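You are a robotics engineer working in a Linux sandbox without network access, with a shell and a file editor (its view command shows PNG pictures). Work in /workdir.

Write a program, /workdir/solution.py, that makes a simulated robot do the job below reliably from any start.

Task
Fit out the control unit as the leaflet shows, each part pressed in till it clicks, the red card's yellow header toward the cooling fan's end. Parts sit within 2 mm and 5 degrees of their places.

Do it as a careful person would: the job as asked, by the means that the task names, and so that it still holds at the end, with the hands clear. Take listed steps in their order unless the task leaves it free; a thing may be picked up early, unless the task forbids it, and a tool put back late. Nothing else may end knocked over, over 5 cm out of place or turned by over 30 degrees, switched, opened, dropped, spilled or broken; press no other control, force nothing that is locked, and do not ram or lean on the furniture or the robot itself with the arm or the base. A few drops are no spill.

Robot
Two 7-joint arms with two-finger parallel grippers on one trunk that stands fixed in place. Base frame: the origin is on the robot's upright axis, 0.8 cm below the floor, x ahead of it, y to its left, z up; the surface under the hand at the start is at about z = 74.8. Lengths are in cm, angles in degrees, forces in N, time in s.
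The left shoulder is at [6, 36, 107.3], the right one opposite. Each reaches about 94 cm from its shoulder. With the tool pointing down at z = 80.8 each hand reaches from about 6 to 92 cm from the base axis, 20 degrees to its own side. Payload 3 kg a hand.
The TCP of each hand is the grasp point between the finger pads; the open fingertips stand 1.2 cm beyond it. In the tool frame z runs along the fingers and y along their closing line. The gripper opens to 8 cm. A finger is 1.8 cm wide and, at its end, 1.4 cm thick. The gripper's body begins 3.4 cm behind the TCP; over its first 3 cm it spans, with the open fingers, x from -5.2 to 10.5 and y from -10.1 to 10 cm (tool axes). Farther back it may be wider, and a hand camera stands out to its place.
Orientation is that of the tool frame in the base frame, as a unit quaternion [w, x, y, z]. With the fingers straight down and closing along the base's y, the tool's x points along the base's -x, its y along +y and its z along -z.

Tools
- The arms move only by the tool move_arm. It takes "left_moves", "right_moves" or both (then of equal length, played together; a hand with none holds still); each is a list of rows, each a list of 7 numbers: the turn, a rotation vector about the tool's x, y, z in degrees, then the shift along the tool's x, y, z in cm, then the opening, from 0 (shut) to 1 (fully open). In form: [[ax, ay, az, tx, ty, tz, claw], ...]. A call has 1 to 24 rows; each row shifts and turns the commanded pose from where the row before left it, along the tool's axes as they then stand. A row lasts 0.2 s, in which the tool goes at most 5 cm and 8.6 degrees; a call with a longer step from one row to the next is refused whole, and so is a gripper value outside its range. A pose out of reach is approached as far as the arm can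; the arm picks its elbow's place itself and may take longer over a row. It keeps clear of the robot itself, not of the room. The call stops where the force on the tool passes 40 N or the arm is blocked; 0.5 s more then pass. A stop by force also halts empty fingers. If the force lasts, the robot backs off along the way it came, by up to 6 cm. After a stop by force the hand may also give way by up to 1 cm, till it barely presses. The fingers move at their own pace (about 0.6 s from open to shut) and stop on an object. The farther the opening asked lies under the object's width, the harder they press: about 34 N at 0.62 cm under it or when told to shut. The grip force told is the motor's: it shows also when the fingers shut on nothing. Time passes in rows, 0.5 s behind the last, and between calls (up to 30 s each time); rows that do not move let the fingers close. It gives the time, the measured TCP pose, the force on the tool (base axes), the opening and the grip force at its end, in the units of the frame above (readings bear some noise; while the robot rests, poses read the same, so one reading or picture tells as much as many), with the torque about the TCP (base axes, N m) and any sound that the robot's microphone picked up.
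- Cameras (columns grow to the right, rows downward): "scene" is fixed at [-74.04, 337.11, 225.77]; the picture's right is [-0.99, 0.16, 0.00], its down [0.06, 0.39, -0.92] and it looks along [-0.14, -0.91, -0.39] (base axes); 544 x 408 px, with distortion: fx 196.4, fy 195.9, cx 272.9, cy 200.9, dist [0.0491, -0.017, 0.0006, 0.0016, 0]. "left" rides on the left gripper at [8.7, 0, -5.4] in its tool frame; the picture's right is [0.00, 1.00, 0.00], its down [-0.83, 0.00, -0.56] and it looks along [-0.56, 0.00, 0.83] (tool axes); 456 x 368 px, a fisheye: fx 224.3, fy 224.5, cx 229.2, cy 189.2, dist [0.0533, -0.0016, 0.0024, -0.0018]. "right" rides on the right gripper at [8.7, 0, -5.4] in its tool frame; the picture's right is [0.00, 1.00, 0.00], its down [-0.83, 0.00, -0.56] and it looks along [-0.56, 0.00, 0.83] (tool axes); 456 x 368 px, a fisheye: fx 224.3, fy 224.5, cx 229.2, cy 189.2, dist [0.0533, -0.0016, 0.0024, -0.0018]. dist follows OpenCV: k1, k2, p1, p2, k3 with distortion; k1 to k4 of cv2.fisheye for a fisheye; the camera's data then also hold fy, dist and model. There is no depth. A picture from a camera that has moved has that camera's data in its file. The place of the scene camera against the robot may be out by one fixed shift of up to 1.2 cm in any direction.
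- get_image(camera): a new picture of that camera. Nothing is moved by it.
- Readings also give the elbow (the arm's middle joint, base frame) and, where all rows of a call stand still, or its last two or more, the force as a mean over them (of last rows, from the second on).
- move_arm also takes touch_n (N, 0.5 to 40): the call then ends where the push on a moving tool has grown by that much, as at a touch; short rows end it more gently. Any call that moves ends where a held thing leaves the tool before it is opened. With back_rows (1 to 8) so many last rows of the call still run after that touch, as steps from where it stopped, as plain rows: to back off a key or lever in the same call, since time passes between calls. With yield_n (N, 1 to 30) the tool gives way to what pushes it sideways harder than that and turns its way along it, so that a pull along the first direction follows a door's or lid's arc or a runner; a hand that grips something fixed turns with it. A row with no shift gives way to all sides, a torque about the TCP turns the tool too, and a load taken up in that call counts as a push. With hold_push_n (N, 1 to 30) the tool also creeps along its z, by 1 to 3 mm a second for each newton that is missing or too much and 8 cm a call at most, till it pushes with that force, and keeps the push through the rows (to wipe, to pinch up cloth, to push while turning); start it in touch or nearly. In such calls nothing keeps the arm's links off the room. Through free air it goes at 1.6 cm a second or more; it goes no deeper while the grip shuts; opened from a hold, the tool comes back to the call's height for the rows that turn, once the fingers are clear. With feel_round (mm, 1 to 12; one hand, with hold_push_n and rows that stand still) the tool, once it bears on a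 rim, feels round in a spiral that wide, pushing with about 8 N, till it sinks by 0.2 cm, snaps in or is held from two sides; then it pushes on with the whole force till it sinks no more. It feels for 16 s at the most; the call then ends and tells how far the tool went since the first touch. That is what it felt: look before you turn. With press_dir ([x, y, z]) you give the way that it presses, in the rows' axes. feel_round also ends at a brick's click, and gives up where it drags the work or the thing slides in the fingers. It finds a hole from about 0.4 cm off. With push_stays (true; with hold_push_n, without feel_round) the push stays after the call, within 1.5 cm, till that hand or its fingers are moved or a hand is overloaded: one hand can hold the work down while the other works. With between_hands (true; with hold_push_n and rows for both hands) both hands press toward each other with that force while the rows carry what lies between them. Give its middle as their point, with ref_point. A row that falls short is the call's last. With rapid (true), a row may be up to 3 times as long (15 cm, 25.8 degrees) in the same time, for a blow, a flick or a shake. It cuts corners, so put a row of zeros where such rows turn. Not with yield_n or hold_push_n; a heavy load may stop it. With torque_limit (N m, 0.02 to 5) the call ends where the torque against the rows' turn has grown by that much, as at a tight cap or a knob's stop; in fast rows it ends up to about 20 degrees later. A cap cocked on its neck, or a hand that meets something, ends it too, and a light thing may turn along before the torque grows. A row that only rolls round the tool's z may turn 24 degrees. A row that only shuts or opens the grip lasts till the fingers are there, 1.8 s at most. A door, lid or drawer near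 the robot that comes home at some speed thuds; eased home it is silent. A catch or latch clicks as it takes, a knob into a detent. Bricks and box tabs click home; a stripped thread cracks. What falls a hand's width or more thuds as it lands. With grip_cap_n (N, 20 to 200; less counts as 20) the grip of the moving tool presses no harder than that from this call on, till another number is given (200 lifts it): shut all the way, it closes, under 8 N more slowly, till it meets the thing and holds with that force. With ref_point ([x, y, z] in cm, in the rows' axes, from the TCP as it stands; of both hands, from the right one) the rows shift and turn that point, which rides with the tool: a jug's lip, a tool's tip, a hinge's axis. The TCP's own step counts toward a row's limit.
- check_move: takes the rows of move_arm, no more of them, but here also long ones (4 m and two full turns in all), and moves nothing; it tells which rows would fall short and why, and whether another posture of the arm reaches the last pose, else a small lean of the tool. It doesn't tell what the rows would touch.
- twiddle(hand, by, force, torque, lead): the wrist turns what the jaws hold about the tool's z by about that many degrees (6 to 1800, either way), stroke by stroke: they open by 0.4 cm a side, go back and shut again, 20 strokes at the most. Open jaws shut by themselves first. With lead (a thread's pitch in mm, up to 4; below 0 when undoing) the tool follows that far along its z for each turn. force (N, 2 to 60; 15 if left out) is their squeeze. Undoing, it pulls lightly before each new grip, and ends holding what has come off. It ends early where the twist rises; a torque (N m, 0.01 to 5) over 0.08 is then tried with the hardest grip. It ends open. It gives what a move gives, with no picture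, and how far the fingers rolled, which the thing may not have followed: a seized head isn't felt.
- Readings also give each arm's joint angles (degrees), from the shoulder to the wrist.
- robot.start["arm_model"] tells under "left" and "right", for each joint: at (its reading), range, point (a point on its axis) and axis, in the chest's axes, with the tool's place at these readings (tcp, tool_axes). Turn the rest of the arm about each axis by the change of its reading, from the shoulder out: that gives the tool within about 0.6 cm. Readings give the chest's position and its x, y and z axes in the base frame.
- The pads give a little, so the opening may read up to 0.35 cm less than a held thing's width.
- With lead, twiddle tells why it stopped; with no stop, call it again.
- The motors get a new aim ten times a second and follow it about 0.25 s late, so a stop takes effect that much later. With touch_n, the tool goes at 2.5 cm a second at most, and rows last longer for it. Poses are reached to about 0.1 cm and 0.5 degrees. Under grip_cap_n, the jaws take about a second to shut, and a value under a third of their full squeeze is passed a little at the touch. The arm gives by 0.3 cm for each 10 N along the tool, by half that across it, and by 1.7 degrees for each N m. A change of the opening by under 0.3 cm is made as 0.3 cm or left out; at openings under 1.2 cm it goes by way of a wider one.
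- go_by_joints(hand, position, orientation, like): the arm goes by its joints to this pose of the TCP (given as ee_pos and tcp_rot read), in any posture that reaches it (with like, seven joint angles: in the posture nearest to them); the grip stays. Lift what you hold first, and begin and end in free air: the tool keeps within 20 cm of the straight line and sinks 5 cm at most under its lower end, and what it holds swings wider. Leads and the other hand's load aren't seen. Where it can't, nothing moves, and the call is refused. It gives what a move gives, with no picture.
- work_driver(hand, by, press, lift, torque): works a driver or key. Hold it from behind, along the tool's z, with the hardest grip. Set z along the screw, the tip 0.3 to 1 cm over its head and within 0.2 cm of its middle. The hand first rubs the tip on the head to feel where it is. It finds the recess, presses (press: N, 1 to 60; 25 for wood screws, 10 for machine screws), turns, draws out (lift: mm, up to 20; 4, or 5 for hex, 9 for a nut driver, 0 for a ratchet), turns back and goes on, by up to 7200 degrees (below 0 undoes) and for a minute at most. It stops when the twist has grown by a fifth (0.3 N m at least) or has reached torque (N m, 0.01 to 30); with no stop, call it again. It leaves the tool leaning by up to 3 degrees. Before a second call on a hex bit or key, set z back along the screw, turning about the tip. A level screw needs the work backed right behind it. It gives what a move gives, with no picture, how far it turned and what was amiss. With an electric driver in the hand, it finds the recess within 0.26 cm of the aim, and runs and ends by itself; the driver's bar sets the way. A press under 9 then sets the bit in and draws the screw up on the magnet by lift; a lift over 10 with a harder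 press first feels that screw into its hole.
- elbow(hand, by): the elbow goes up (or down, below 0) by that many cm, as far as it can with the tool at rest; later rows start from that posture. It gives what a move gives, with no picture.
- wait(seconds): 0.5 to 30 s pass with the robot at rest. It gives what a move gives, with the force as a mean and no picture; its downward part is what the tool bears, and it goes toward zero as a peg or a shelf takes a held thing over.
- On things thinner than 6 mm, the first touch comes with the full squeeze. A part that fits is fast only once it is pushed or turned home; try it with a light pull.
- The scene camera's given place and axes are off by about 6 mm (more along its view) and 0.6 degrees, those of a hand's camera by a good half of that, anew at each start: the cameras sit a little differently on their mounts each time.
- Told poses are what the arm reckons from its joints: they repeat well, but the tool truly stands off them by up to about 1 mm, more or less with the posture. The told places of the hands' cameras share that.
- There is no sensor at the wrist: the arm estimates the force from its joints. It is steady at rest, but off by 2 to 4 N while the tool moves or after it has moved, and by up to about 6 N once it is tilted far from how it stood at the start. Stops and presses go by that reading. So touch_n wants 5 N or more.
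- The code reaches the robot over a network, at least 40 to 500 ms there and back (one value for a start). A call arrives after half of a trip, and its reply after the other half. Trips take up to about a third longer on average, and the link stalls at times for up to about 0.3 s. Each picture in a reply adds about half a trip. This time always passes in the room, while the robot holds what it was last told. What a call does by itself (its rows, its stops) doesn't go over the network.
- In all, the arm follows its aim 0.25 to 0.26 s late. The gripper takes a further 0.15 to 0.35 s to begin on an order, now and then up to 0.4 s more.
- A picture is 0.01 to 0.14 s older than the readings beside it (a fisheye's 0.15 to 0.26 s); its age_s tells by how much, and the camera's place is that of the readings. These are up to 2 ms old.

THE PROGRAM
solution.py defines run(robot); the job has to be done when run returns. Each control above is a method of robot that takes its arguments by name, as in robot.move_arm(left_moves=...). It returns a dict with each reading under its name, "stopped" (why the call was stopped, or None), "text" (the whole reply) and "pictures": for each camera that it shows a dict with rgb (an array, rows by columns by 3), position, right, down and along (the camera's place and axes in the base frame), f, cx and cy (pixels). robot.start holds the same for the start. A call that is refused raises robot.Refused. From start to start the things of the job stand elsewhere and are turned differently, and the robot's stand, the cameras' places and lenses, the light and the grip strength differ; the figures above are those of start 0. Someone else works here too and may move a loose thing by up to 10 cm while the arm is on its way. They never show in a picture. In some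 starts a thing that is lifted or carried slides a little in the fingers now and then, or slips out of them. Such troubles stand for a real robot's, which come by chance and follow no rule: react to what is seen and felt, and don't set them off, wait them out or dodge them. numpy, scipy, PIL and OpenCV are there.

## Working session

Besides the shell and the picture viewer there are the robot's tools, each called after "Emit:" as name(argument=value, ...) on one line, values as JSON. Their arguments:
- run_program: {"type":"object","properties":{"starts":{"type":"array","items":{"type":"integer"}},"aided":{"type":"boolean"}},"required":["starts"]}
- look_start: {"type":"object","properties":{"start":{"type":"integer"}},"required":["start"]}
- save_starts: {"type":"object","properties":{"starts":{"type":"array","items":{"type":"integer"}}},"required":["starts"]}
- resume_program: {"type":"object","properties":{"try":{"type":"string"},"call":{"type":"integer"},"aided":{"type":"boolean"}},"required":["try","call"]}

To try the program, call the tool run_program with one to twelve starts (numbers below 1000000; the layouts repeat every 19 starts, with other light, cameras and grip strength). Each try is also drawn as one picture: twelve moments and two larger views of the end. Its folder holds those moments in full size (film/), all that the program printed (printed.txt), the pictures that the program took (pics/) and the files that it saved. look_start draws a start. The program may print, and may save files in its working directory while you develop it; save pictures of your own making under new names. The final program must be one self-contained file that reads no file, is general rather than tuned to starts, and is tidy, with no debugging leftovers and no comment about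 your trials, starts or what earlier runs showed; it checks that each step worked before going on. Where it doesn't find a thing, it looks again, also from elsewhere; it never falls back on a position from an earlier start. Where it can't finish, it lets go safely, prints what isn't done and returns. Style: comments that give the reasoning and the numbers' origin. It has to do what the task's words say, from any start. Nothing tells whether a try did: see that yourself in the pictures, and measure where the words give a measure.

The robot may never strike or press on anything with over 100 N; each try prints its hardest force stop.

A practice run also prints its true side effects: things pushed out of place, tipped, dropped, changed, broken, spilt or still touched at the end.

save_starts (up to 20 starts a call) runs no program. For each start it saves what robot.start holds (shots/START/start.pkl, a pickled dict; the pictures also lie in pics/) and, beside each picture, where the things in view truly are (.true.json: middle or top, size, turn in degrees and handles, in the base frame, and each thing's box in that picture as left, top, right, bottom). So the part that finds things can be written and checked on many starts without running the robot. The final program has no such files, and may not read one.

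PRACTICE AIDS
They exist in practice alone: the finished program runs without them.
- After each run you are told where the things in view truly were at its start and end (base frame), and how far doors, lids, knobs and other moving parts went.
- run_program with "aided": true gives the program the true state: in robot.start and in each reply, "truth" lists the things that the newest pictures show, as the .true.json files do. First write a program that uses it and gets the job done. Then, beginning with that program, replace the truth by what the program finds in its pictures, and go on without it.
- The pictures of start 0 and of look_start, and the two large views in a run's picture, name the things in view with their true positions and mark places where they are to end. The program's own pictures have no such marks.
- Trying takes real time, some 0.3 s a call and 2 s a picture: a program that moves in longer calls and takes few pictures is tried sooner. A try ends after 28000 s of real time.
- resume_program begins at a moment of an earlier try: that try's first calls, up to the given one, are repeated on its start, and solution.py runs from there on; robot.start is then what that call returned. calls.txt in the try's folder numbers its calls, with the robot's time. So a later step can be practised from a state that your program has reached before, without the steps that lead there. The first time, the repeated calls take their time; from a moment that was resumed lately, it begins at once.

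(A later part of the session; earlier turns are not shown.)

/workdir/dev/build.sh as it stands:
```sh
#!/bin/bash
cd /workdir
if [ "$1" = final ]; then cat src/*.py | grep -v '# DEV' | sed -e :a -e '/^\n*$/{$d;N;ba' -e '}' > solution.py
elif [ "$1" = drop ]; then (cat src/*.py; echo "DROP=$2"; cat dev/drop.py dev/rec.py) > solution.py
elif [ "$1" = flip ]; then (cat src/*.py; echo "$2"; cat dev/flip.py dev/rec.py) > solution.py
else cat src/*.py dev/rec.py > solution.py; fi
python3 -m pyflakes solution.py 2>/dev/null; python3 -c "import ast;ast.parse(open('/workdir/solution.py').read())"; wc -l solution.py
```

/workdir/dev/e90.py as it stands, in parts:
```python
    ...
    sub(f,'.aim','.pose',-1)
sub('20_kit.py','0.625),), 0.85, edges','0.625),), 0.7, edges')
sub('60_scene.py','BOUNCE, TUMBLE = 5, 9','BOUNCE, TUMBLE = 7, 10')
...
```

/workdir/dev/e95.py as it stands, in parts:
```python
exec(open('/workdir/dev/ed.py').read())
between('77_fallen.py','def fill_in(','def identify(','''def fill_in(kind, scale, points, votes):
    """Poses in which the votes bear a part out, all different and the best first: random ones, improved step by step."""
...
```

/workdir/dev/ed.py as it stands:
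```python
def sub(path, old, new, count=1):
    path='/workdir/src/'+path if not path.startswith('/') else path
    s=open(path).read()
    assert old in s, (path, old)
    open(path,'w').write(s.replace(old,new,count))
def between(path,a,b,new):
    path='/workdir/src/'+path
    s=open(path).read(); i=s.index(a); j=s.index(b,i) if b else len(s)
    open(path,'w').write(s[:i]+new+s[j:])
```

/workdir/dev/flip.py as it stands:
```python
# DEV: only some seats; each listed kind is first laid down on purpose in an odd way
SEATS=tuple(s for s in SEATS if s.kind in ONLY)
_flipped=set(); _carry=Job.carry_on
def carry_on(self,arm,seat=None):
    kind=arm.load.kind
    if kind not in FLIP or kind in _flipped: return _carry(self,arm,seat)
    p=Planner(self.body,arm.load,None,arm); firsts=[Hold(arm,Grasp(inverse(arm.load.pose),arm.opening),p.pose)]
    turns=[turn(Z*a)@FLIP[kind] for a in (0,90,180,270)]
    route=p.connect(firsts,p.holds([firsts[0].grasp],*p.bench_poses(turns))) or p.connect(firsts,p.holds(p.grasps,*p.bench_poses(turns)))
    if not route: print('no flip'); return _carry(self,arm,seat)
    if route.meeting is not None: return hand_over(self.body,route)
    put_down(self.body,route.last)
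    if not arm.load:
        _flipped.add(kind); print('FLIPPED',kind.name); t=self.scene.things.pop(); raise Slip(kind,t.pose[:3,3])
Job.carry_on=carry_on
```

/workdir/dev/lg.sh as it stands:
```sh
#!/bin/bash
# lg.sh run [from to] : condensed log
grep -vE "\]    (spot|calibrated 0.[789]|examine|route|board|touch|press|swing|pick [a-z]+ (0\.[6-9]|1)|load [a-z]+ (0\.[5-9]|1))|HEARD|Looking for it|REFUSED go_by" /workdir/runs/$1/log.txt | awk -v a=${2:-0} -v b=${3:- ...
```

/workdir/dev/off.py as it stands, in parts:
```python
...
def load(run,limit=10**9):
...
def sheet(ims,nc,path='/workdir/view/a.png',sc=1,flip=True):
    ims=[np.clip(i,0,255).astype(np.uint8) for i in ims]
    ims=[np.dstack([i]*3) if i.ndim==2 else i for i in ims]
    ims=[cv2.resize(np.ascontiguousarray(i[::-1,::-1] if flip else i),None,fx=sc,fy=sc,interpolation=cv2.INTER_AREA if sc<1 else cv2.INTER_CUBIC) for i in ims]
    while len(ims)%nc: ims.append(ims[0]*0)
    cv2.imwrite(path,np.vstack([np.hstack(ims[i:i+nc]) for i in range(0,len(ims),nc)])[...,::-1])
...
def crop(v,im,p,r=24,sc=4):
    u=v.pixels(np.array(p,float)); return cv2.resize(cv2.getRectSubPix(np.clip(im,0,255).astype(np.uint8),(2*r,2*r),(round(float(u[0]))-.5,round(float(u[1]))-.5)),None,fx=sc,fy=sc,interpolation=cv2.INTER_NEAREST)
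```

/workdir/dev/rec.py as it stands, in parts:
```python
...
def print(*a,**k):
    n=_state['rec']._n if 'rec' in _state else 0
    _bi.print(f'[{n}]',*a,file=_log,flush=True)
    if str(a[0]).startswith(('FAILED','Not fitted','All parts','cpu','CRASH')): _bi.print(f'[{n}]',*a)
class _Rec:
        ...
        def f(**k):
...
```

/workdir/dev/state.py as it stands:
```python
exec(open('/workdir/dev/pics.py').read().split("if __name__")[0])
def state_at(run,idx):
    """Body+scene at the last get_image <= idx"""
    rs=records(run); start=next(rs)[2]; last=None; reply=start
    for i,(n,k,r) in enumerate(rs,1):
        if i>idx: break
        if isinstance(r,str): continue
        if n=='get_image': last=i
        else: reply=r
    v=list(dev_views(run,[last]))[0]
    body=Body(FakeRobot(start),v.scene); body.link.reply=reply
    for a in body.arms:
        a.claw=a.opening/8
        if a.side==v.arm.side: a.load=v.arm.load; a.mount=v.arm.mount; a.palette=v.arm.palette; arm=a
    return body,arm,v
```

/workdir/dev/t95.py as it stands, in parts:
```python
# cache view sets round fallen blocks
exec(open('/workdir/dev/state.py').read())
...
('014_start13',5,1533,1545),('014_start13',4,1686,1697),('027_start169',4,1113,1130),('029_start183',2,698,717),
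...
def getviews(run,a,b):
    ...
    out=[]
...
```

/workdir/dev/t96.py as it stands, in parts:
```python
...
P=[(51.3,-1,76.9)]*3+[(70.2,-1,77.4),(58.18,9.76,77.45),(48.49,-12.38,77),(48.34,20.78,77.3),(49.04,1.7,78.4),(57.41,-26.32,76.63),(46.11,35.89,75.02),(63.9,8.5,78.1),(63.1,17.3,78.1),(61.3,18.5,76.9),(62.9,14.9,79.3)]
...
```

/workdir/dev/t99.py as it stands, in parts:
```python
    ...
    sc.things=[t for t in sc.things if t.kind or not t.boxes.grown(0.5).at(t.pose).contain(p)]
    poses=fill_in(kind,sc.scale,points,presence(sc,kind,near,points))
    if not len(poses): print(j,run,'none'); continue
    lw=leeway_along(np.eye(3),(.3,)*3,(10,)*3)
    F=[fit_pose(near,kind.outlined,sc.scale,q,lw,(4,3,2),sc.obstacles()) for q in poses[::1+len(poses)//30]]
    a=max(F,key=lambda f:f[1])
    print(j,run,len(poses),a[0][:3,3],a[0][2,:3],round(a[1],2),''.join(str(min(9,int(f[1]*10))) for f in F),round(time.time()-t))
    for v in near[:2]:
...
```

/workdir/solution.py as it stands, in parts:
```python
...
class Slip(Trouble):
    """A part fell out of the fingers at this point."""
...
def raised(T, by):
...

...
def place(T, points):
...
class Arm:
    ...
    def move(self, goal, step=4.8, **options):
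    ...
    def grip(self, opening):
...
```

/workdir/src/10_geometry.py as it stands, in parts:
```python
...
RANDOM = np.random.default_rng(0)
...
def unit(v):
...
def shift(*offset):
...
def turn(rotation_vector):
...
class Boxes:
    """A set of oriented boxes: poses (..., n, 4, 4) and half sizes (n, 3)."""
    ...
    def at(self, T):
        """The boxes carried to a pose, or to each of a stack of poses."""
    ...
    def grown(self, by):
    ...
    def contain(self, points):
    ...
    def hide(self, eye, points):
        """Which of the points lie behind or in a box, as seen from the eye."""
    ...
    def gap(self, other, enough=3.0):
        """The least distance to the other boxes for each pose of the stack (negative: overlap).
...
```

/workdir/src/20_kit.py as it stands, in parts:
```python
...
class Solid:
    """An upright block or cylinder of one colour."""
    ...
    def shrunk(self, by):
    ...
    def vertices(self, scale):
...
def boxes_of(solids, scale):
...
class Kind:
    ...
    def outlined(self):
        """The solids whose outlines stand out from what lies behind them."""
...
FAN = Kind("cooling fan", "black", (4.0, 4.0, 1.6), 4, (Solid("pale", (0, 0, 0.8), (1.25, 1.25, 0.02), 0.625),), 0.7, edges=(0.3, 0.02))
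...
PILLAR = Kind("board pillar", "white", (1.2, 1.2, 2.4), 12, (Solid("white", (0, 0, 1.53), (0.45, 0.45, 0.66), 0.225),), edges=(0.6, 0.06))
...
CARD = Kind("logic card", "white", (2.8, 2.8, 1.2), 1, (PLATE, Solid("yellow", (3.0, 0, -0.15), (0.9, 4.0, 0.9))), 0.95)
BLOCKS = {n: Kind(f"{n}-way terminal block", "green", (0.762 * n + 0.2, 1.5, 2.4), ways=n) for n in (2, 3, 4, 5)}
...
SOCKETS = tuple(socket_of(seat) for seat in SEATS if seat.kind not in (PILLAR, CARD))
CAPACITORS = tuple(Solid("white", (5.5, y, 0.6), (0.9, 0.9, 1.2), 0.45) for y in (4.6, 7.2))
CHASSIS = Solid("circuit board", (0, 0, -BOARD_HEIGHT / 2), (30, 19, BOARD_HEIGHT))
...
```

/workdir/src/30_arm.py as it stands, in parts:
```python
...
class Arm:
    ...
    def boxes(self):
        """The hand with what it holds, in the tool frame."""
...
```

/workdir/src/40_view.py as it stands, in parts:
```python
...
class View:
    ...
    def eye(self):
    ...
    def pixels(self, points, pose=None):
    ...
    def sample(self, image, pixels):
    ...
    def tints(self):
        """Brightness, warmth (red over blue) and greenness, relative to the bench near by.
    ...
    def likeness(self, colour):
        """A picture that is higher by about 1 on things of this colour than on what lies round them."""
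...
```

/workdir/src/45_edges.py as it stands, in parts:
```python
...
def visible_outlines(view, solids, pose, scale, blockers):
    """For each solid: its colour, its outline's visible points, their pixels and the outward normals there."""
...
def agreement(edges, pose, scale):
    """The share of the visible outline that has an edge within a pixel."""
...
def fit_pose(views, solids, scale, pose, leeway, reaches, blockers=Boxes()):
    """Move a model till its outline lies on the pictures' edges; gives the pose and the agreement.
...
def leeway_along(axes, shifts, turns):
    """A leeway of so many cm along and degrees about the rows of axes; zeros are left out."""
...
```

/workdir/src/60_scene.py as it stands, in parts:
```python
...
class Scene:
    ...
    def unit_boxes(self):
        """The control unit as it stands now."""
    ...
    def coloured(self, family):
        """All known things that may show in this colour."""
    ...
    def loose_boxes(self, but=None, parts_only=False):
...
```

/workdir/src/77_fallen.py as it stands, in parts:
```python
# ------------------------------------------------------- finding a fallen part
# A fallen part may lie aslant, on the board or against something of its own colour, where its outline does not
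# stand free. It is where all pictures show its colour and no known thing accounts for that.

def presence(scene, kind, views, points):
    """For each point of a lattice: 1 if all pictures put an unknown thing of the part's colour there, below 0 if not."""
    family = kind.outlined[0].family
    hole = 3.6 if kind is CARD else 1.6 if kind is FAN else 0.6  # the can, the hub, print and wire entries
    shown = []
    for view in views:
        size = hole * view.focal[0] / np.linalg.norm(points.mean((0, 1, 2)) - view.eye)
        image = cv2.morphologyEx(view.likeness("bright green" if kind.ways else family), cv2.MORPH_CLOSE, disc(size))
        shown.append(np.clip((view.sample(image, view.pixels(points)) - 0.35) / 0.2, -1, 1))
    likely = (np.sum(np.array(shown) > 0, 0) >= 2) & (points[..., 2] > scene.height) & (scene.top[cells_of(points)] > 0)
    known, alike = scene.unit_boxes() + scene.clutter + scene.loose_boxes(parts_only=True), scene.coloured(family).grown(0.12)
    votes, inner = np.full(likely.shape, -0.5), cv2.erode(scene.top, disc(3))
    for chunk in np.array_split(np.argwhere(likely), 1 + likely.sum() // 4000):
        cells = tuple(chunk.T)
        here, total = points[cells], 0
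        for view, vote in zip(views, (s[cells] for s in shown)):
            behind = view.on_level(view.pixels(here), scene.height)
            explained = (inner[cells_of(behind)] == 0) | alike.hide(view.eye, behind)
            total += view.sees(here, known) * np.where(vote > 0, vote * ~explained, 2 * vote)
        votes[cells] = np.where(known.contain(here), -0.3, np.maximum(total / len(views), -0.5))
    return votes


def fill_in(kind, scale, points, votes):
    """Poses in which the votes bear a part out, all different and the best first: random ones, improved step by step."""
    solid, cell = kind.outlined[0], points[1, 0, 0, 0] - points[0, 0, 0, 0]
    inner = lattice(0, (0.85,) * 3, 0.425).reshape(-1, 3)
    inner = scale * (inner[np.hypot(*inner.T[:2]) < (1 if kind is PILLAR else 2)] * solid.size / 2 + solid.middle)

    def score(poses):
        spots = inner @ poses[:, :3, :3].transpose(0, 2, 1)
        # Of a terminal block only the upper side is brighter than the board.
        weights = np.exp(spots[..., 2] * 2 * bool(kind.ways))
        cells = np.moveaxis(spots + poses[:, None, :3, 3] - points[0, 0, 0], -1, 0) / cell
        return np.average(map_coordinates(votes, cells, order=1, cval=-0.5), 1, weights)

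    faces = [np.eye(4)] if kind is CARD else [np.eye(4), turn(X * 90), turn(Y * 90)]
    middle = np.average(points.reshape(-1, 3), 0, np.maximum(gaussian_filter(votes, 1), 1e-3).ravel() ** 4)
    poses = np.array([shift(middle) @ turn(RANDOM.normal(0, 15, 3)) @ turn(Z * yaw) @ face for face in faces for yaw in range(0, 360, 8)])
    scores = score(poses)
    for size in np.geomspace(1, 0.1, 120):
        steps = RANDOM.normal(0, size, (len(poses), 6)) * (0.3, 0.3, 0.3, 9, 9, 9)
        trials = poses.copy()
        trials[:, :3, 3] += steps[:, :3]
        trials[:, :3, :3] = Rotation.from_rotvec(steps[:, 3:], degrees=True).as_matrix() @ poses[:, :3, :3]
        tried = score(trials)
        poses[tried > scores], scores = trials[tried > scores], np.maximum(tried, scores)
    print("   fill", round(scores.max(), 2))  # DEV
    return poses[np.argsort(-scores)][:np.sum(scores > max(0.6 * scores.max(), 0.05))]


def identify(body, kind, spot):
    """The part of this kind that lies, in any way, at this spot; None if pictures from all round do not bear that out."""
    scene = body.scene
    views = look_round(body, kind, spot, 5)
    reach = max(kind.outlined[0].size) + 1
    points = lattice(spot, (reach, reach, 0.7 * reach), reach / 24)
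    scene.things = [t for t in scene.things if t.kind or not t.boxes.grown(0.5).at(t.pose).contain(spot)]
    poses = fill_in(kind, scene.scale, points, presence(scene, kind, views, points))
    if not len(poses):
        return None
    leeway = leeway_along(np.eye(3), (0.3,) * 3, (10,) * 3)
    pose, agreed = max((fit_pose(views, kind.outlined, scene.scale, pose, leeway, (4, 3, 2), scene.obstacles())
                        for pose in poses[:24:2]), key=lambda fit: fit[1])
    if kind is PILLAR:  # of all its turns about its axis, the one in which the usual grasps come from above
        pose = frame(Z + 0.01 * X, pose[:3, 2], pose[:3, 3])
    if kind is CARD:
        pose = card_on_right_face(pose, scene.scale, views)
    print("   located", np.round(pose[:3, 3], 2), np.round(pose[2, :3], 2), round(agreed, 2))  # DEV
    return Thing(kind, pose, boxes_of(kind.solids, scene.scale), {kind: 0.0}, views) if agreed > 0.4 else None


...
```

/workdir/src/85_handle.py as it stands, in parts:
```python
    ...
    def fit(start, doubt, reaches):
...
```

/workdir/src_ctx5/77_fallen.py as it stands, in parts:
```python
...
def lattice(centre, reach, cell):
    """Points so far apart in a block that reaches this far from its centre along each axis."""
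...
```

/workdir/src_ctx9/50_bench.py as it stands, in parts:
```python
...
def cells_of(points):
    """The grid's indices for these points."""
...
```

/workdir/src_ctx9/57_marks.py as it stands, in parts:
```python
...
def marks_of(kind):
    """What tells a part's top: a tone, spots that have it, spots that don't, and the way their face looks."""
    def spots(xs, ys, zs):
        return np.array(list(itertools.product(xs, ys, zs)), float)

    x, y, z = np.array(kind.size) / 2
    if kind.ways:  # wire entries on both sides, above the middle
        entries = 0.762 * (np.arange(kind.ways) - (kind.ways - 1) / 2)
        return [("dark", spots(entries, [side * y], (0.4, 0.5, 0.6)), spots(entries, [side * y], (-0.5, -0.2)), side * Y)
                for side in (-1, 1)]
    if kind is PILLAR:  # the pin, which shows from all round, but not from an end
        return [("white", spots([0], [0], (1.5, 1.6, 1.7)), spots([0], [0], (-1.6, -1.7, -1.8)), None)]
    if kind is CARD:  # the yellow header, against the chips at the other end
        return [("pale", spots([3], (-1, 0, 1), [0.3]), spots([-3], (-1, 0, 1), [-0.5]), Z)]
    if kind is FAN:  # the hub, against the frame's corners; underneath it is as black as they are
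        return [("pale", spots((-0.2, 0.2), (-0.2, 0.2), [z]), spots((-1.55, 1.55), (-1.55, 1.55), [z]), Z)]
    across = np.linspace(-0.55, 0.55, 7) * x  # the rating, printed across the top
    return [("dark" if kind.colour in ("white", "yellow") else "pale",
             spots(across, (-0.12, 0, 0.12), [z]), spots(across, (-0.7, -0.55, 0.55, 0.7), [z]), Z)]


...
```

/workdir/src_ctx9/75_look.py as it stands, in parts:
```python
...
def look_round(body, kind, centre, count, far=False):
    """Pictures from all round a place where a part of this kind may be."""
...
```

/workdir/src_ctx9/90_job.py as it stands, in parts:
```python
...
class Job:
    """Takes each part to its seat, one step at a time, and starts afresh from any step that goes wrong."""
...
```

```bash
cd /workdir && cat > dev/e96.py <<'EOF'
exec(open('/workdir/dev/ed.py').read())
old=open('/workdir/src_ctx9/77_fallen.py').read()
between('77_fallen.py','def fill_in(','def identify(',old[old.index('def fill_in('):old.index('def identify(')])
EOF
python3 dev/e96.py; python3 - <<'EOF'
s=open('/workdir/dev/t99.py').read()
s=s.replace("""    poses=fill_in(kind,sc.scale,points,presence(sc,kind,near,points))
    if not len(poses): print(j,run,'none'); continue
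""","""    votes=presence(sc,kind,near,points); poses=list(fill_in(kind,sc.scale,points,votes)[:24:2]); g=gaussian_filter(votes,1); print(len(poses),g.max().round(2),end=' ')
    middle=np.average(points.reshape(-1,3),0,np.maximum(g,1e-3).ravel()**2); print(middle,end=' ')
    poses+=[shift(middle-Z*(sc.scale*abs(f[2,:3])@kind.size/2-up))@turn(Z*yaw)@f for up in (0,.5) for f in (np.eye(4),turn(X*90),turn(Y*90)) for yaw in range(0,180,15)]
""").replace("poses[::1+len(poses)//30]","poses").replace("print(j,run,len(poses),","print(j,").replace("''.join(str(min(9,int(f[1]*10))) for f in F)","''.join(str(min(9,int(f[1]*10))) for f in F[:-72]),np.reshape([f[1] for f in F[-72:]],(6,12)).max(1)")
open('/workdir/dev/t99.py','w').write(s)
EOF
python3 dev/t99.py
```

```text
0 0.57 [51.53 -1.81 78.34] 0 [51.15 -1.76 76.32] [-0.98  0.19 -0.02] 0.57  [0.48 0.39 0.57 0.48 0.23 0.56] 6
0 0.59 [51.31 -1.09 78.29] 1 [51.31 -0.99 77.02] [ 0.01 -0.07  1.  ] 0.59  [0.58 0.51 0.51 0.59 0.24 0.5 ] 6
0 0.71 [51.31 -1.42 78.15] 2 [51.38 -1.   77.02] [-0.   -0.1   0.99] 0.71  [0.71 0.47 0.5  0.71 0.25 0.54] 5
0 0.66 [70.14 -1.33 78.43] 3 [70.08 -1.11 77.27] [0.   0.02 1.  ] 0.73  [0.72 0.43 0.54 0.73 0.25 0.55] 6
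12 1.0 [58.36  9.93 77.74] 4 [58.18  9.77 77.44] [-0.02  1.    0.02] 0.74 666667767444 [0.66 0.74 0.48 0.63 0.74 0.61] 7
12 0.83 [ 48.78 -12.98  77.04] 5 [ 48.69 -12.31  76.54] [0.06 1.   0.01] 0.68 553553555453 [0.43 0.68 0.47 0.31 0.45 0.5 ] 6
0 1.0 [48.46 20.25 78.39] 6 [48.31 20.77 77.28] [ 0. -0.  1.] 0.72  [0.72 0.35 0.61 0.71 0.33 0.61] 6
0 0.84 [49.05  1.91 79.53] 7 [49.04  1.69 78.42] [-0. -0.  1.] 0.7  [0.69 0.44 0.6  0.7  0.34 0.57] 5
0 0.68 [ 57.18 -26.35  78.11] 8 [ 57.41 -26.32  76.63] [-1.   -0.01  0.  ] 1.0  [0.46 0.33 1.   0.51 0.31 1.  ] 5
12 1.0 [46.13 35.75 75.49] 9 [46.11 35.89 75.02] [-1.   -0.02  0.01] 0.95 866594639999 [0.49 0.75 0.94 0.52 0.75 0.94] 6
0 -0.03 [64.3   8.2  78.63] 10 [64.31  7.91 77.55] [-0.94 -0.3   0.18] 0.33  [0.24 0.29 0.23 0.31 0.27 0.33] 6
0 -0.0 [63.5  17.   78.63] 11 [63.65 16.85 78.47] [ 0.12  0.99 -0.12] 0.14  [0.13 0.12 0.12 0.13 0.14 0.12] 5
0 -0.03 [61.7  18.2  77.43] 12 [61.98 18.   76.38] [-1.    0.02 -0.02] 0.25  [0.24 0.22 0.22 0.24 0.21 0.25] 6
0 -0.0 [63.3  14.6  79.83] 13 [63.02 14.56 78.12] [-0.02 -0.03  1.  ] 0.35  [0.35 0.24 0.34 0.25 0.2  0.22] 6
```

```bash
cd /workdir && cat > dev/e97.py <<'EOF'
exec(open('/workdir/dev/ed.py').read())
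between('77_fallen.py','def fill_in(','    if kind is PILLAR:  # of all its turns','''def climb(poses, probes, tilt, points, votes):
    """Improve poses by ever smaller random steps till the votes bear these points of a part out; gives those, the best first."""
    def score(poses):
        spots = probes @ poses[:, :3, :3].transpose(0, 2, 1) + poses[:, None, :3, 3] - points[0, 0, 0]
        return map_coordinates(votes, np.moveaxis(spots, -1, 0) / np.ptp(points[:2, 0, 0, 0]), order=1, cval=-0.5).mean(1)

    poses, scores = np.array(poses), score(np.array(poses))
    for size in np.geomspace(1, 0.1, 120):
        steps = RANDOM.normal(0, size, (len(poses), 6)) * (0.3, 0.3, 0.3, tilt, tilt, 9)
        trials = poses.copy()
        trials[:, :3, 3] += steps[:, :3]
        trials[:, :3, :3] = Rotation.from_rotvec(steps[:, 3:], degrees=True).as_matrix() @ poses[:, :3, :3]
        tried = score(trials)
        poses[tried > scores], scores = trials[tried > scores], np.maximum(tried, scores)
    return poses[np.argsort(-scores)][:np.sum(scores > 0.2)]


def guesses(kind, scale, points, votes):
    """Poses of a part that the votes bear out."""
    solid, inner = kind.outlined[0], lattice(0, (0.85,) * 3, 0.425).reshape(-1, 3)
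    inner = scale * (inner[np.hypot(*inner.T[:2]) < (1 if kind is PILLAR else 2)] * solid.size / 2 + solid.middle)
    middle = shift(np.average(points.reshape(-1, 3), 0, np.maximum(gaussian_filter(votes, 1), 1e-3).ravel() ** 4))
    faces = [np.eye(4)] if kind is CARD else [np.eye(4), turn(X * 90), turn(Y * 90)]
    turns = np.array([turn(Z * yaw) for yaw in range(0, 360, 8)])
    aslant = [middle @ turn(RANDOM.normal(0, 15, 3)) @ heading @ face for face in faces for heading in turns]
    yield from climb(aslant, inner, 9, points, votes)[:24:2]
    for face in faces if kind.ways else ():  # often only a terminal block's upper face is brighter than the board
        top = scale * face[2, :3] * kind.size / 2
        yield from climb(middle @ turns @ face @ shift(-top), inner * (1 - abs(face[2, :3])) + top, 0, points, votes)[:24:4]


def best_fit(scene, kind, views, poses):
    """Of these rough poses, the one that fits the pictures' edges best without sinking into the chassis, and its agreement."""
    leeway, obstacles = leeway_along(np.eye(3), (0.3,) * 3, (10,) * 3), scene.obstacles()
    fits = []
    for pose in poses:
        up, size = np.trunc(pose[2, :3] / 0.95), np.array(kind.size) - kind.edges[1]
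        lit = [Solid("bright green", up * size / 2, (1 - abs(up)) * size)] if kind.ways and up.any() else []
        fits.append(fit_pose(views, [*kind.outlined, *lit], scene.scale, pose, leeway, (5, 3, 2), obstacles))
    body = boxes_of(kind.outlined[:1], scene.scale)
    return max((fit for fit in fits if body.at(fit[0]).gap(obstacles[:1]) > -0.5), key=lambda fit: fit[1], default=(None, 0))


def identify(body, kind, spot):
    """The part of this kind that lies, in any way, at this spot; None if pictures from all round do not bear that out."""
    scene = body.scene
    views = look_round(body, kind, spot, 5)
    reach = max(kind.outlined[0].size) + 1
    points = lattice(spot, (reach, reach, 0.7 * reach), reach / 24)
    scene.things = [t for t in scene.things if t.kind or not t.boxes.grown(0.5).at(t.pose).contain(spot)]
    pose, agreed = best_fit(scene, kind, views, guesses(kind, scene.scale, points, presence(scene, kind, views, points)))
    if agreed <= 0.4:
        return None
''')
sub('77_fallen.py','{kind: 0.0}, views) if agreed > 0.4 else None','{kind: 0.0}, views)')
EOF
python3 dev/e97.py; cat > dev/t99.py <<'EOF'
import os; os.environ['OMP_NUM_THREADS']=os.environ['OPENBLAS_NUM_THREADS']='1'
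exec(open('/workdir/dev/t96.py').read())
ims=[]
for j,(run,n,far,near) in enumerate(D):
    kind=BLOCKS[n]; sc=near[-1].scene; p=np.array(P[j])+[.4,-.3,.5]; t=time.time()
    for v in far+near: v.known={}
    reach=max(kind.size)+1; points=lattice(p,(reach,reach,.7*reach),reach/24)
    sc.things=[t for t in sc.things if t.kind or not t.boxes.grown(0.5).at(t.pose).contain(p)]
    poses=list(guesses(kind,sc.scale,points,presence(sc,kind,near,points))); a=best_fit(sc,kind,near,poses)
    if a[0] is None: print(j,run,len(poses),'none'); continue
    print(j,run,len(poses),a[0][:3,3],a[0][2,:3],round(a[1],2),round(time.time()-t))
    for v in near[:2]:
        im=np.ascontiguousarray(crop(v,v.rgb,p,48,2)); u=np.round(v.pixels(p))
        for _,_,px,_ in visible_outlines(v,kind.outlined,a[0],sc.scale,Boxes()):
            for x in px: cv2.circle(im,tuple(np.round((x-u+48.5)*2-.5).astype(int).tolist()),1,(255,0,255),-1)
        ims.append(im)
sheet(ims[:2]+ims[6:],6)
EOF
python3 dev/t99.py
```

```text
0 030_start201 9 [51.26 -0.99 77.02] [ 0.01 -0.03  1.  ] 0.68 1
1 030_start201 12 [51.32 -1.   77.01] [-0.01  0.05  1.  ] 0.68 2
2 030_start201 12 [51.29 -0.99 77.  ] [ 0.01 -0.02  1.  ] 0.72 2
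3 030_start183 12 [70.06 -1.11 77.27] [ 0.01 -0.05  1.  ] 0.79 2
4 029_start186 30 [58.16  9.76 77.46] [-0.01  1.   -0.03] 0.8 4
5 016_start26 30 [ 48.67 -12.29  76.54] [-0.01  1.   -0.01] 0.76 3
6 014_start13 18 [48.31 20.78 77.3 ] [0. 0. 1.] 0.81 2
7 014_start13 18 [49.05  1.69 78.41] [ 0.   -0.01  1.  ] 0.71 2
8 027_start169 12 [ 57.41 -26.33  76.65] [-1.    0.01 -0.  ] 0.94 1
9 029_start183 30 [46.1  35.89 75.02] [-1.    0.01  0.01] 0.95 3
10 029_start175 0 none
11 029_start175 0 none
12 029_start175 0 none
13 029_start175 0 none
```

View /workdir/view/a.png

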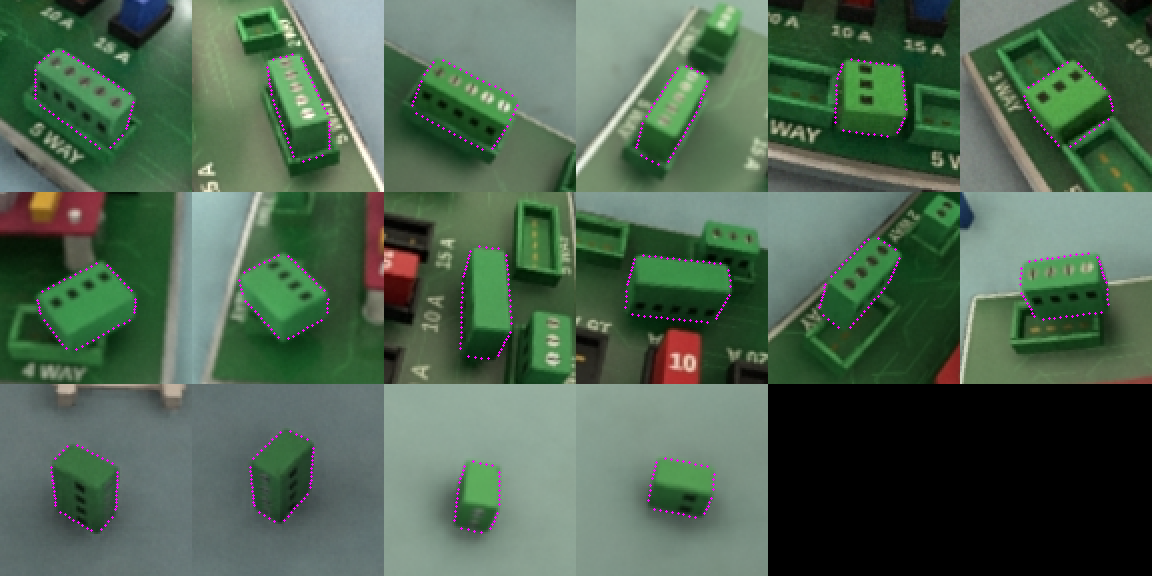

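```bash
cd /workdir && rm dev/blocks.pkl && cat > dev/drop2.py <<'EOF'
# DEV: let parts go right above their seats
_press=press_in; _seen=[]
def press_in(arm,home,entry):
    kind=arm.load.kind; r=np.random.default_rng(int(abs(home[0,3])*1e4))
    if _seen.count(kind)<TIMES.get(kind,0):
        _seen.append(kind); h=r.uniform(.8,4.5); arm.move(raised(home,min(entry+h,arm.pose[2,3]-home[2,3])),step=1)
        arm.grip(arm.opening+1.5); print('DROPPED',kind.name,round(h,1)); lost,arm.load=arm.load,None
        raise Slip(kind,place(arm.pose,lost.pose[:3,3]))
    return _press(arm,home,entry)
EOF
sed -i 's|^elif \[ "$1" = flip \]|elif [ "$1" = seat ]; then (cat src/*.py; echo "TIMES=$2"; cat dev/drop2.py dev/rec.py) > solution.py\n&|' dev/build.sh; dev/build.sh seat "{BLUE_RELAY:1,FAN:2,RED_FUSE:1,PILLAR:3,CARD:1,BLOCKS[2]:1,BLOCKS[4]:1}"
```

```text
2365 solution.py
```

Emit:
run_program(starts=[200,203], aided=true)

```text
start 200: the program ran to its end; ended at 4803 s after 2239 calls; force stops 0; side effects: none; picture: runs/031_start200/film.png
truly, at the start (base frame, cm): control chassis middle [68.4, 14.2, 75.2], turned -89.0 degrees; plug-in relay middle [87.0, 31.8, 74.2], turned -14.0 degrees; plug-in relay middle [75.9, 33.0, 74.2], turned 88.0 degrees; plug-in relay middle [62.9, 60.4, 74.2], turned 11.0 degrees; cartridge fuse middle [82.7, 9.3, 73.8], turned -94.0 degrees; cartridge fuse middle [72.8, 40.9, 73.8], turned 58.0 degrees; cartridge fuse middle [52.2, 46.7, 73.8], turned -77.0 degrees; three-way terminal block middle [50.0, 17.8, 74.0], turned 5.0 degrees; five-way terminal block middle [48.0, -0.7, 74.0], turned -82.0 degrees; two-way terminal block middle [65.5, 37.3, 74.0], turned 39.0 degrees; four-way terminal block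 middle [54.9, 18.4, 74.0], turned -160.0 degrees; encoder module middle [89.9, -22.9, 74.0], turned 90.0 degrees; cooling fan middle [77.8, -12.9, 74.0], turned 76.0 degrees; board pillar middle [49.7, 30.0, 73.8], turned -37.0 degrees; board pillar middle [55.0, 12.9, 73.8], turned 116.0 degrees; board pillar middle [47.9, 10.5, 73.8], turned 98.0 degrees
truly, at the end (base frame, cm): control chassis middle [68.4, 14.2, 75.2], turned -89.0 degrees; plug-in relay middle [74.3, 17.2, 76.7], turned 91.0 degrees; plug-in relay middle [74.2, 21.5, 76.7], turned 92.0 degrees; plug-in relay middle [74.1, 25.8, 76.7], turned 91.0 degrees; cartridge fuse middle [68.1, 26.2, 76.3], turned -89.0 degrees; cartridge fuse middle [68.2, 22.8, 76.2], turned -89.0 degrees; cartridge fuse middle [68.3, 19.5, 76.2], turned 92.0 degrees; five-way terminal block middle [61.8, 17.9, 76.1], turned 91.0 degrees; two-way terminal block middle [61.9, 11.2, 76.1], turned 91.0 degrees; four-way terminal block middle [62.0, 4.5, 76.1], turned -89.0 degrees; encoder module middle [74.3, 12.4, 76.9], turned -89.0 degrees; cooling fan middle [74.3, 4.7, 77.6], turned -179.0 degrees; board pillar middle [69.8, 13.2, 76.3], turned 100.0 degrees; board pillar middle [70.0, 4.6, 76.3], turned -179.0 degrees; board pillar middle [66.7, 4.6, 76.3], turned 152.0 degrees; board pillar middle [66.6, 13.2, 76.3], turned 151.0 degrees
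[2239] Not fitted: cooling fan
[2239] cpu 354 time 4802.9

start 203: the program ran to its end; ended at 3880 s after 1841 calls; force stops 0; side effects: none; picture: runs/031_start203/film.png
truly, at the start (base frame, cm): control chassis middle [54.7, 12.8, 76.5], turned -78.0 degrees; plug-in relay middle [40.2, 34.0, 75.5], turned -112.0 degrees; plug-in relay middle [37.6, 26.9, 75.5], turned -16.0 degrees; plug-in relay middle [69.0, 21.8, 75.5], turned 170.0 degrees; cartridge fuse middle [52.8, 43.7, 75.0], turned -43.0 degrees; cartridge fuse middle [53.6, 32.4, 75.0], turned -161.0 degrees; cartridge fuse middle [31.0, 20.7, 75.0], turned -58.0 degrees; three-way terminal block middle [64.9, 33.8, 75.1], turned -113.0 degrees; five-way terminal block middle [41.6, -1.4, 75.1], turned 19.0 degrees; two-way terminal block middle [42.7, 9.7, 75.1], turned -47.0 degrees; four-way terminal block middle [57.6, 37.0, 75.1], turned 81.0 degrees; encoder module middle [54.3, -6.4, 75.1], turned -118.0 degrees; cooling fan middle [62.3, -23.8, 75.2], turned 142.0 degrees; board pillar middle [49.1, -13.3, 75.0], turned -54.0 degrees; board pillar middle [32.0, 15.5, 75.0], turned 152.0 degrees; board pillar middle [34.7, 6.3, 75.0], turned -11.0 degrees
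truly, at the end (base frame, cm): control chassis middle [54.6, 12.7, 76.5], turned -78.0 degrees; plug-in relay middle [58.2, 26.3, 78.1], turned -78.0 degrees; plug-in relay middle [59.2, 21.7, 78.2], turned 103.0 degrees; plug-in relay middle [60.2, 17.1, 78.2], turned 103.0 degrees; cartridge fuse middle [51.8, 25.4, 77.6], turned 102.0 degrees; cartridge fuse middle [52.6, 21.9, 77.6], turned 102.0 degrees; cartridge fuse middle [53.3, 18.3, 77.6], turned -77.0 degrees; three-way terminal block middle [45.2, 22.4, 77.5], turned -77.0 degrees; five-way terminal block middle [46.8, 15.3, 77.5], turned -77.0 degrees; two-way terminal block middle [48.4, 8.1, 77.5], turned 103.0 degrees; four-way terminal block middle [49.9, 1.0, 77.5], turned 102.0 degrees; encoder module middle [61.3, 12.0, 78.4], turned 103.0 degrees; cooling fan middle [62.9, 3.9, 79.0], turned -167.0 degrees; board pillar middle [52.9, 11.3, 77.7], turned 163.0 degrees; board pillar middle [58.4, 2.9, 77.7], turned -168.0 degrees; board pillar middle [56.3, 12.0, 77.7], turned 28.0 degrees
[1841] All parts are fitted.
[1841] cpu 262 time 3880.0
```

```bash
cd /workdir && sed -i 's/(spot|calibrated/(spot|rest|calibrated/' dev/lg.sh; for s in 200 203; do echo "== $s"; dev/lg.sh 031_start$s | sed -e 's/\[[0-9]*\] locate cooling fan [^|]*|//4g; s/\[[0-9]*\] no cooling fan is in sight.|//2g'; done
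```

```text
== 200
ok|[201] DROPPED blue relay 4.4|[214] locate blue relay [74.4 21.2 76.3] 0.99|[229] located [74.43 21.53 77.41] [-0.03 0.02 1. ] 0.91|ok|ok|ok|[420] DROPPED cooling fan 1.5|[436] locate cooling fan [73.6 8.9 76.3] 0.85|[456] locate cooling fan [74. 14.5 75.5] 0.5|[528] locate cooling fan [76. 10.1 75.5] 0.76|[566] no cooling fan is in sight.|ok|[1348] DROPPED red fuse 1.5|[1363] locate red fuse [68.6 22.9 76.3] 0.99|[1378] located [68.23 22.8 77.07] [0. 1. 0.03] 0.78|ok|ok|[1490] DROPPED pillar 0.8|[1508] locate pillar [69.8 13.3 76.7] 0.87|[1523] located [69.85 13.29 76.1 ] [0.02 0.01 1. ] 0.81|[1554] load left 0.39 0.39 [0.02 0.01 0.02] [-0. 0.1 0. ]|[1560] DROPPED pillar 3.3|[1573] locate pillar [69.9 13.1 76.3] 0.9|[1588] located [69.86 13.24 76.09] [0.01 0. 1. ] 0.79|[1620] load left 0.43 0.43 [0.01 0.01 0. ] [-0. 0.1 0. ]|[1626] DROPPED pillar 3.2|[1639] locate pillar [69.9 13.3 76.3] 0.91|[1654] located [69.82 13.29 76.09] [0.03 0.01 1. ] 0.8|ok|ok|[1753] load right 0.3 0.3 [-0.03 0.01 -0.05] [0. -0.3 -0. ]|ok|ok|[1837] DROPPED logic card 4.2|[1850] locate logic card [68.3 8.1 76.3] 1.0|[1868] located [68.32 8.88 78.19] [0. -0. 1.] 0.91|ok|ok|ok|[2019] DROPPED 2-way blk 1.4|[2036] locate 2-way blk [62.7 10.8 77.1] 0.38|[2056] located [62.38 11.1 75.99] [0.01 0.04 1. ] 0.47|ok|[2150] DROPPED 4-way blk 3.3|[2165] locate 4-way blk [65.1 4. 77.1] 0.79|[2184] located [65.1 4.58 76.04] [0.01 -0.03 1. ] 0.86|ok|[2239] Not fitted: cooling fan|[2239] cpu 354 time 4802.9|
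== 203
ok|[134] DROPPED blue relay 4.1|[147] locate blue relay [59.7 21.9 77.8] 0.95|[162] located [59.23 21.82 78.88] [0.02 0. 1. ] 0.86|ok|ok|ok|[328] DROPPED cooling fan 3.9|[343] locate cooling fan [58.3 7.5 77.4] 1.0|[363] located [58.46 6.37 78.13] [-0.74 -0. 0.68] 0.69|[406] DROPPED cooling fan 2.2|[421] locate cooling fan [62.1 8.4 77.4] 0.99|[439] locate cooling fan [65.7 0.4 78.2] 0.84|[549] no cooling fan is in sight.|[807] located [65.04 2.37 79.49] [-0.01 0.01 1. ] 0.71|ok|ok|[923] DROPPED red fuse 3.3|[936] locate red fuse [52.5 21.9 77.8] 0.95|[955] located [52.73 22.01 78.52] [0.06 -0.11 0.99] 0.84|ok|[1012] load left 0.36 0.36 [0.01 -0. 0.01] [-0. -0.2 0. ]|[1015] load left 0.25 0.25 [0.06 0.01 0.07] [0. -0.3 -0. ]|ok|[1103] DROPPED pillar 2.9|[1116] locate pillar [56.4 12. 77.4] 0.95|[1131] located [56.4 12.07 77.39] [0.03 -0. 1. ] 0.69|[1171] DROPPED pillar 1.3|[1185] locate pillar [56.3 12.1 77.4] 0.95|[1203] located [56.28 12.09 77.42] [0.02 -0.01 1. ] 0.72|[1215] load left 0.35 0.35 [-0.01 0.01 -0.02] [-0. -0. 0.]|[1242] DROPPED pillar 1.4|[1256] locate pillar [56.3 12. 77.4] 0.95|[1274] located [56.31 12.06 77.4 ] [0. -0. 1.] 0.74|ok|[1336] load left 0.45 0.45 [0.12 0.03 -0.03] [0. 0.2 -0. ]|[1363] load right 0.4 0.4 [-0.04 0.01 -0.09] [-0. -0.6 -0. ]|ok|[1402] load left 0.4 0.4 [-0.02 0.01 -0.03] [0. -0.2 -0. ]|ok|[1438] load left 0.45 0.45 [-0.03 0.01 -0.07] [0. -0.3 -0. ]|ok|[1481] DROPPED logic card 4.0|[1496] locate logic card [55.5 7.5 77.4] 1.0|[1514] located [55.63 7.15 79.67] [0. -0.01 1. ] 0.88|ok|ok|ok|[1668] DROPPED 2-way blk 3.5|[1684] locate 2-way blk [48.4 8.2 79. ] 0.3|[1703] located [48.42 8.22 77.66] [-0. 0.04 1. ] 0.72|[1706] pick left 0.5 [0.05 -0.03 0. 0.01 -0.06 -1.51] 0.2|ok|[1784] DROPPED 4-way blk 4.5|ok|[1841] All parts are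 fitted.|[1841] cpu 262 time 3880.0|
```

```bash
cd /workdir && cat > dev/t100.py <<'EOF'
exec(open('/workdir/dev/t95.py').read())
CASES=[('031_start200',436,(74.3,4.7,77.6)),('031_start200',528,(74.3,4.7,77.6)),('031_start203',343,(58.46,6.37,78.13)),('031_start203',421,(65.04,2.37,79.49)),('031_start203',147,(62.9,3.9,79)),('031_start200',214,(74.3,4.7,77.6))]
if 't100' in sys.argv[0]:
  ims=[]
  for run,a,p in [CASES[i] for i in (0,3,5)]:
    for v in getviews(run,a,a)[0]:
        ims+=[crop(v,v.rgb*1.5,p,60,1.3),crop(v,np.dstack([v.likeness('black')*200+40]*3),p,60,1.3)]
  sheet(ims,8)
EOF
python3 dev/t100.py; grep -c "locate cooling" runs/0[12]*/log.txt runs/030*/log.txt | grep -v ":0"
```

```text
runs/014_start16/log.txt:1
runs/014_start4/log.txt:1
runs/014_start7/log.txt:2
```

View /workdir/view/a.png

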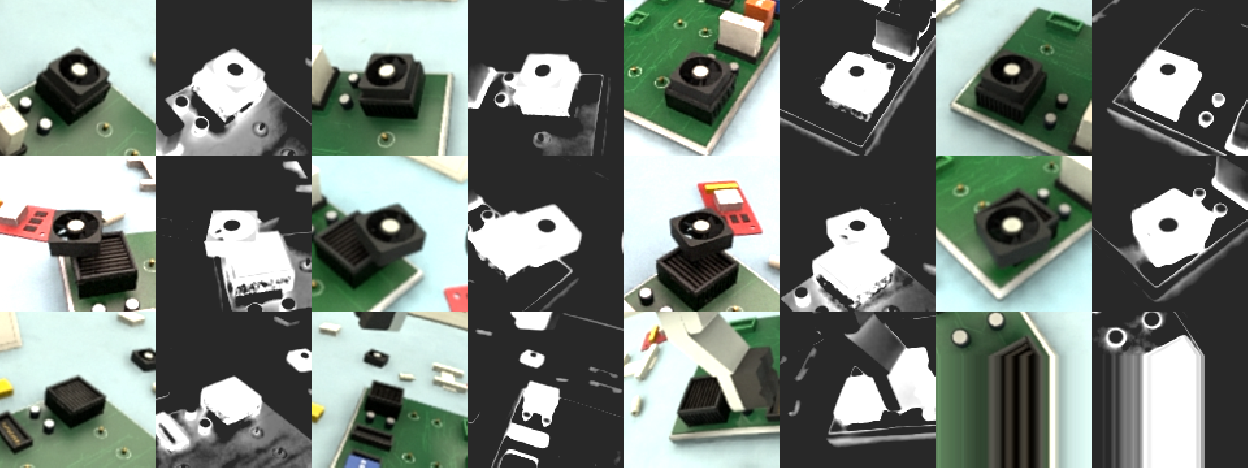

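```bash
cd /workdir && cat > dev/e98.py <<'EOF'
exec(open('/workdir/dev/ed.py').read())
sub('20_kit.py','CAPACITORS = tuple(Solid("white", (5.5, y, 0.6), (0.9, 0.9, 1.2), 0.45) for y in (4.6, 7.2))',
 'CAPACITORS = tuple(Solid(colour, (5.5, y, 0.6), (0.9, 0.9, 1.2), 0.45) for y in (4.6, 7.2) for colour in ("white", "black"))')
sub('77_fallen.py','''            explained = (inner[cells_of(behind)] == 0) | alike.hide(view.eye, behind)
''','''            explained = (inner[cells_of(behind)] == 0) | alike.hide(view.eye, behind)
            if kind is FAN:  # on the black heat sink, its pale hub gives it away
                explained &= (view.sample(view.tints[0], view.pixels(here)) < 0.8) | pale.hide(view.eye, here - 0.5 * unit(view.eye - here))
''')
sub('77_fallen.py','''    known, alike = scene.unit_boxes() + scene.clutter + scene.loose_boxes(parts_only=True), scene.coloured(family).grown(0.12)
''','''    known = scene.unit_boxes() + scene.clutter + scene.loose_boxes(parts_only=True)
    alike, pale = scene.coloured(family).grown(0.12), scene.coloured("white").grown(0.12)
''')
sub('77_fallen.py','''def best_fit(''','''def best_fit(''')
sub('77_fallen.py','''[:24:4]
''','''[:24:4]
    if kind is FAN:
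        hub = kind.extras[0].shrunk(0.25).vertices(scale)
        for pose in climb(middle @ turns @ shift(-hub.mean(0) + X), hub, 0, points, votes)[:1]:
            yield from pose @ turns[:12]
''')
sub('77_fallen.py','''something
    for _ in range(2):''','''something
    votes *= np.interp(np.linalg.norm((points - centre)[..., :2], axis=-1), (2, 10), (1, 0.7))  # or gets far
    for _ in range(2):''')
EOF
python3 dev/e98.py; cat > dev/t101.py <<'EOF'
exec(open('/workdir/dev/t100.py').read())
for run,a,p in CASES[:4]:
    far=getviews(run,a,a)[0]; sc=far[-1].scene; p=np.array(p); c=place(sc.board,sc.scale*np.array([10,6,0]))
    points=lattice((*c[:2],sc.height+4),(20,20,3.8),.4)
    votes=gaussian_filter(presence(sc,FAN,far,points),.7)*np.interp(points[...,2]-sc.height,(3,8),(1,.5))* np.interp(np.linalg.norm((points - c)[..., :2], axis=-1), (2, 10), (1, 0.7))
    n=np.linalg.norm(points-p,axis=-1)<3; spot=points[n][votes[n].argmax()]
    print(run,a,'true',votes[n].max().round(2),spot,'false',votes[~n].max().round(2),points[~n][votes[~n].argmax()])
    points=lattice(spot,(5,5,3.5),5/24); g=list(guesses(FAN,sc.scale,points,presence(sc,FAN,far,points))); f=best_fit(sc,FAN,far,g)
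    print('   ',len(g),f[0] is not None and (f[0][:3,3],f[0][2,:3],f[1]))
EOF
python3 dev/t101.py
```

```text
031_start200 436 true 0.57 [74.33  4.58 78.27] false 0.44 [73.93  8.98 76.27]
    12 (array([74.34,  4.65, 77.64]), array([0., 0., 1.]), np.float64(0.8108108108108109))
031_start200 528 true 0.44 [74.36  4.68 78.27] false 0.6 [74.36  9.48 75.87]
    12 False
031_start203 343 true 0.88 [58.96  6.72 77.41] false 0.7 [56.96  8.72 76.61]
    24 (array([58.48,  6.4 , 78.13]), array([0.  , 0.74, 0.67]), np.float64(0.8125))
031_start203 421 true 0.75 [65.39  0.38 78.21] false 0.71 [67.39  1.58 77.41]
    24 (array([65.05,  2.36, 79.48]), array([ 0., -0.,  1.]), np.float64(0.7166666666666667))
```

```bash
cd /workdir && cat > dev/e99.py <<'EOF'
exec(open('/workdir/dev/ed.py').read())
sub('77_fallen.py','''        shown.append(''','''        if kind is FAN:  # a dark gap between black things is no hub
            image = np.where(view.tints[0] > 0.6, image, view.likeness(family))
        shown.append(''')
between('77_fallen.py','    if kind is FAN:\n        hub =','def best_fit','''    if kind is FAN:  # the hub is the highest spot with many votes
        hub, rank = kind.extras[0].shrunk(0.25).vertices(scale), gaussian_filter(votes, 1) + 0.15 * points[..., 2]
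        for pose in climb([shift(points.reshape(-1, 3)[rank.argmax()] - hub.mean(0))], hub, 0, points, votes):
            yield from pose @ turns[:12]


''')
EOF
python3 dev/e99.py; python3 dev/t101.py
```

```text
031_start200 436 true 0.57 [74.33  4.58 78.27] false 0.35 [74.33 14.18 75.47]
    12 (array([74.34,  4.65, 77.64]), array([ 0.01, -0.  ,  1.  ]), np.float64(0.7972972972972973))
031_start200 528 true 0.44 [74.36  4.68 78.27] false 0.45 [73.56  8.28 76.27]
    12 (array([74.79,  4.8 , 79.44]), array([-0.23, -0.2 ,  0.95]), np.float64(0.11684782608695653))
031_start203 343 true 0.86 [58.16  6.72 77.41] false 0.66 [56.96  8.72 76.61]
    24 (array([58.48,  6.4 , 78.14]), array([ 0.74, -0.  ,  0.67]), np.float64(0.8125))
031_start203 421 true 0.71 [65.79  0.78 78.21] false 0.55 [67.39  1.98 77.41]
    24 (array([65.05,  2.36, 79.48]), array([-0.,  0.,  1.]), np.float64(0.7083333333333334))
```

```bash
cd /workdir && sed -i 's/gaussian_filter(votes, 1) + 0.15 \* points/gaussian_filter(votes, 1) + 0.08 * points/' src/77_fallen.py && python3 dev/t101.py | sed -n 4p; grep -n "ONLY" dev/flip.py | cut -c1-200; cat >> dev/drop2.py <<'EOF'
if 'ONLY' in globals():
    _fill=Job.fill
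    Job.fill=lambda self,seat: _fill(self,seat) if seat.kind in ONLY else True
EOF
dev/build.sh seat "{FAN:3,BLOCKS[2]:2,BLOCKS[5]:2};ONLY=(FAN,ENCODER,BLOCKS[2],BLOCKS[5])"
```

```text
    12 (array([75.05,  5.63, 78.67]), array([ 0.17, -0.01,  0.99]), np.float64(0.19444444444444445))
2:SEATS=tuple(s for s in SEATS if s.kind in ONLY)
2378 solution.py
```

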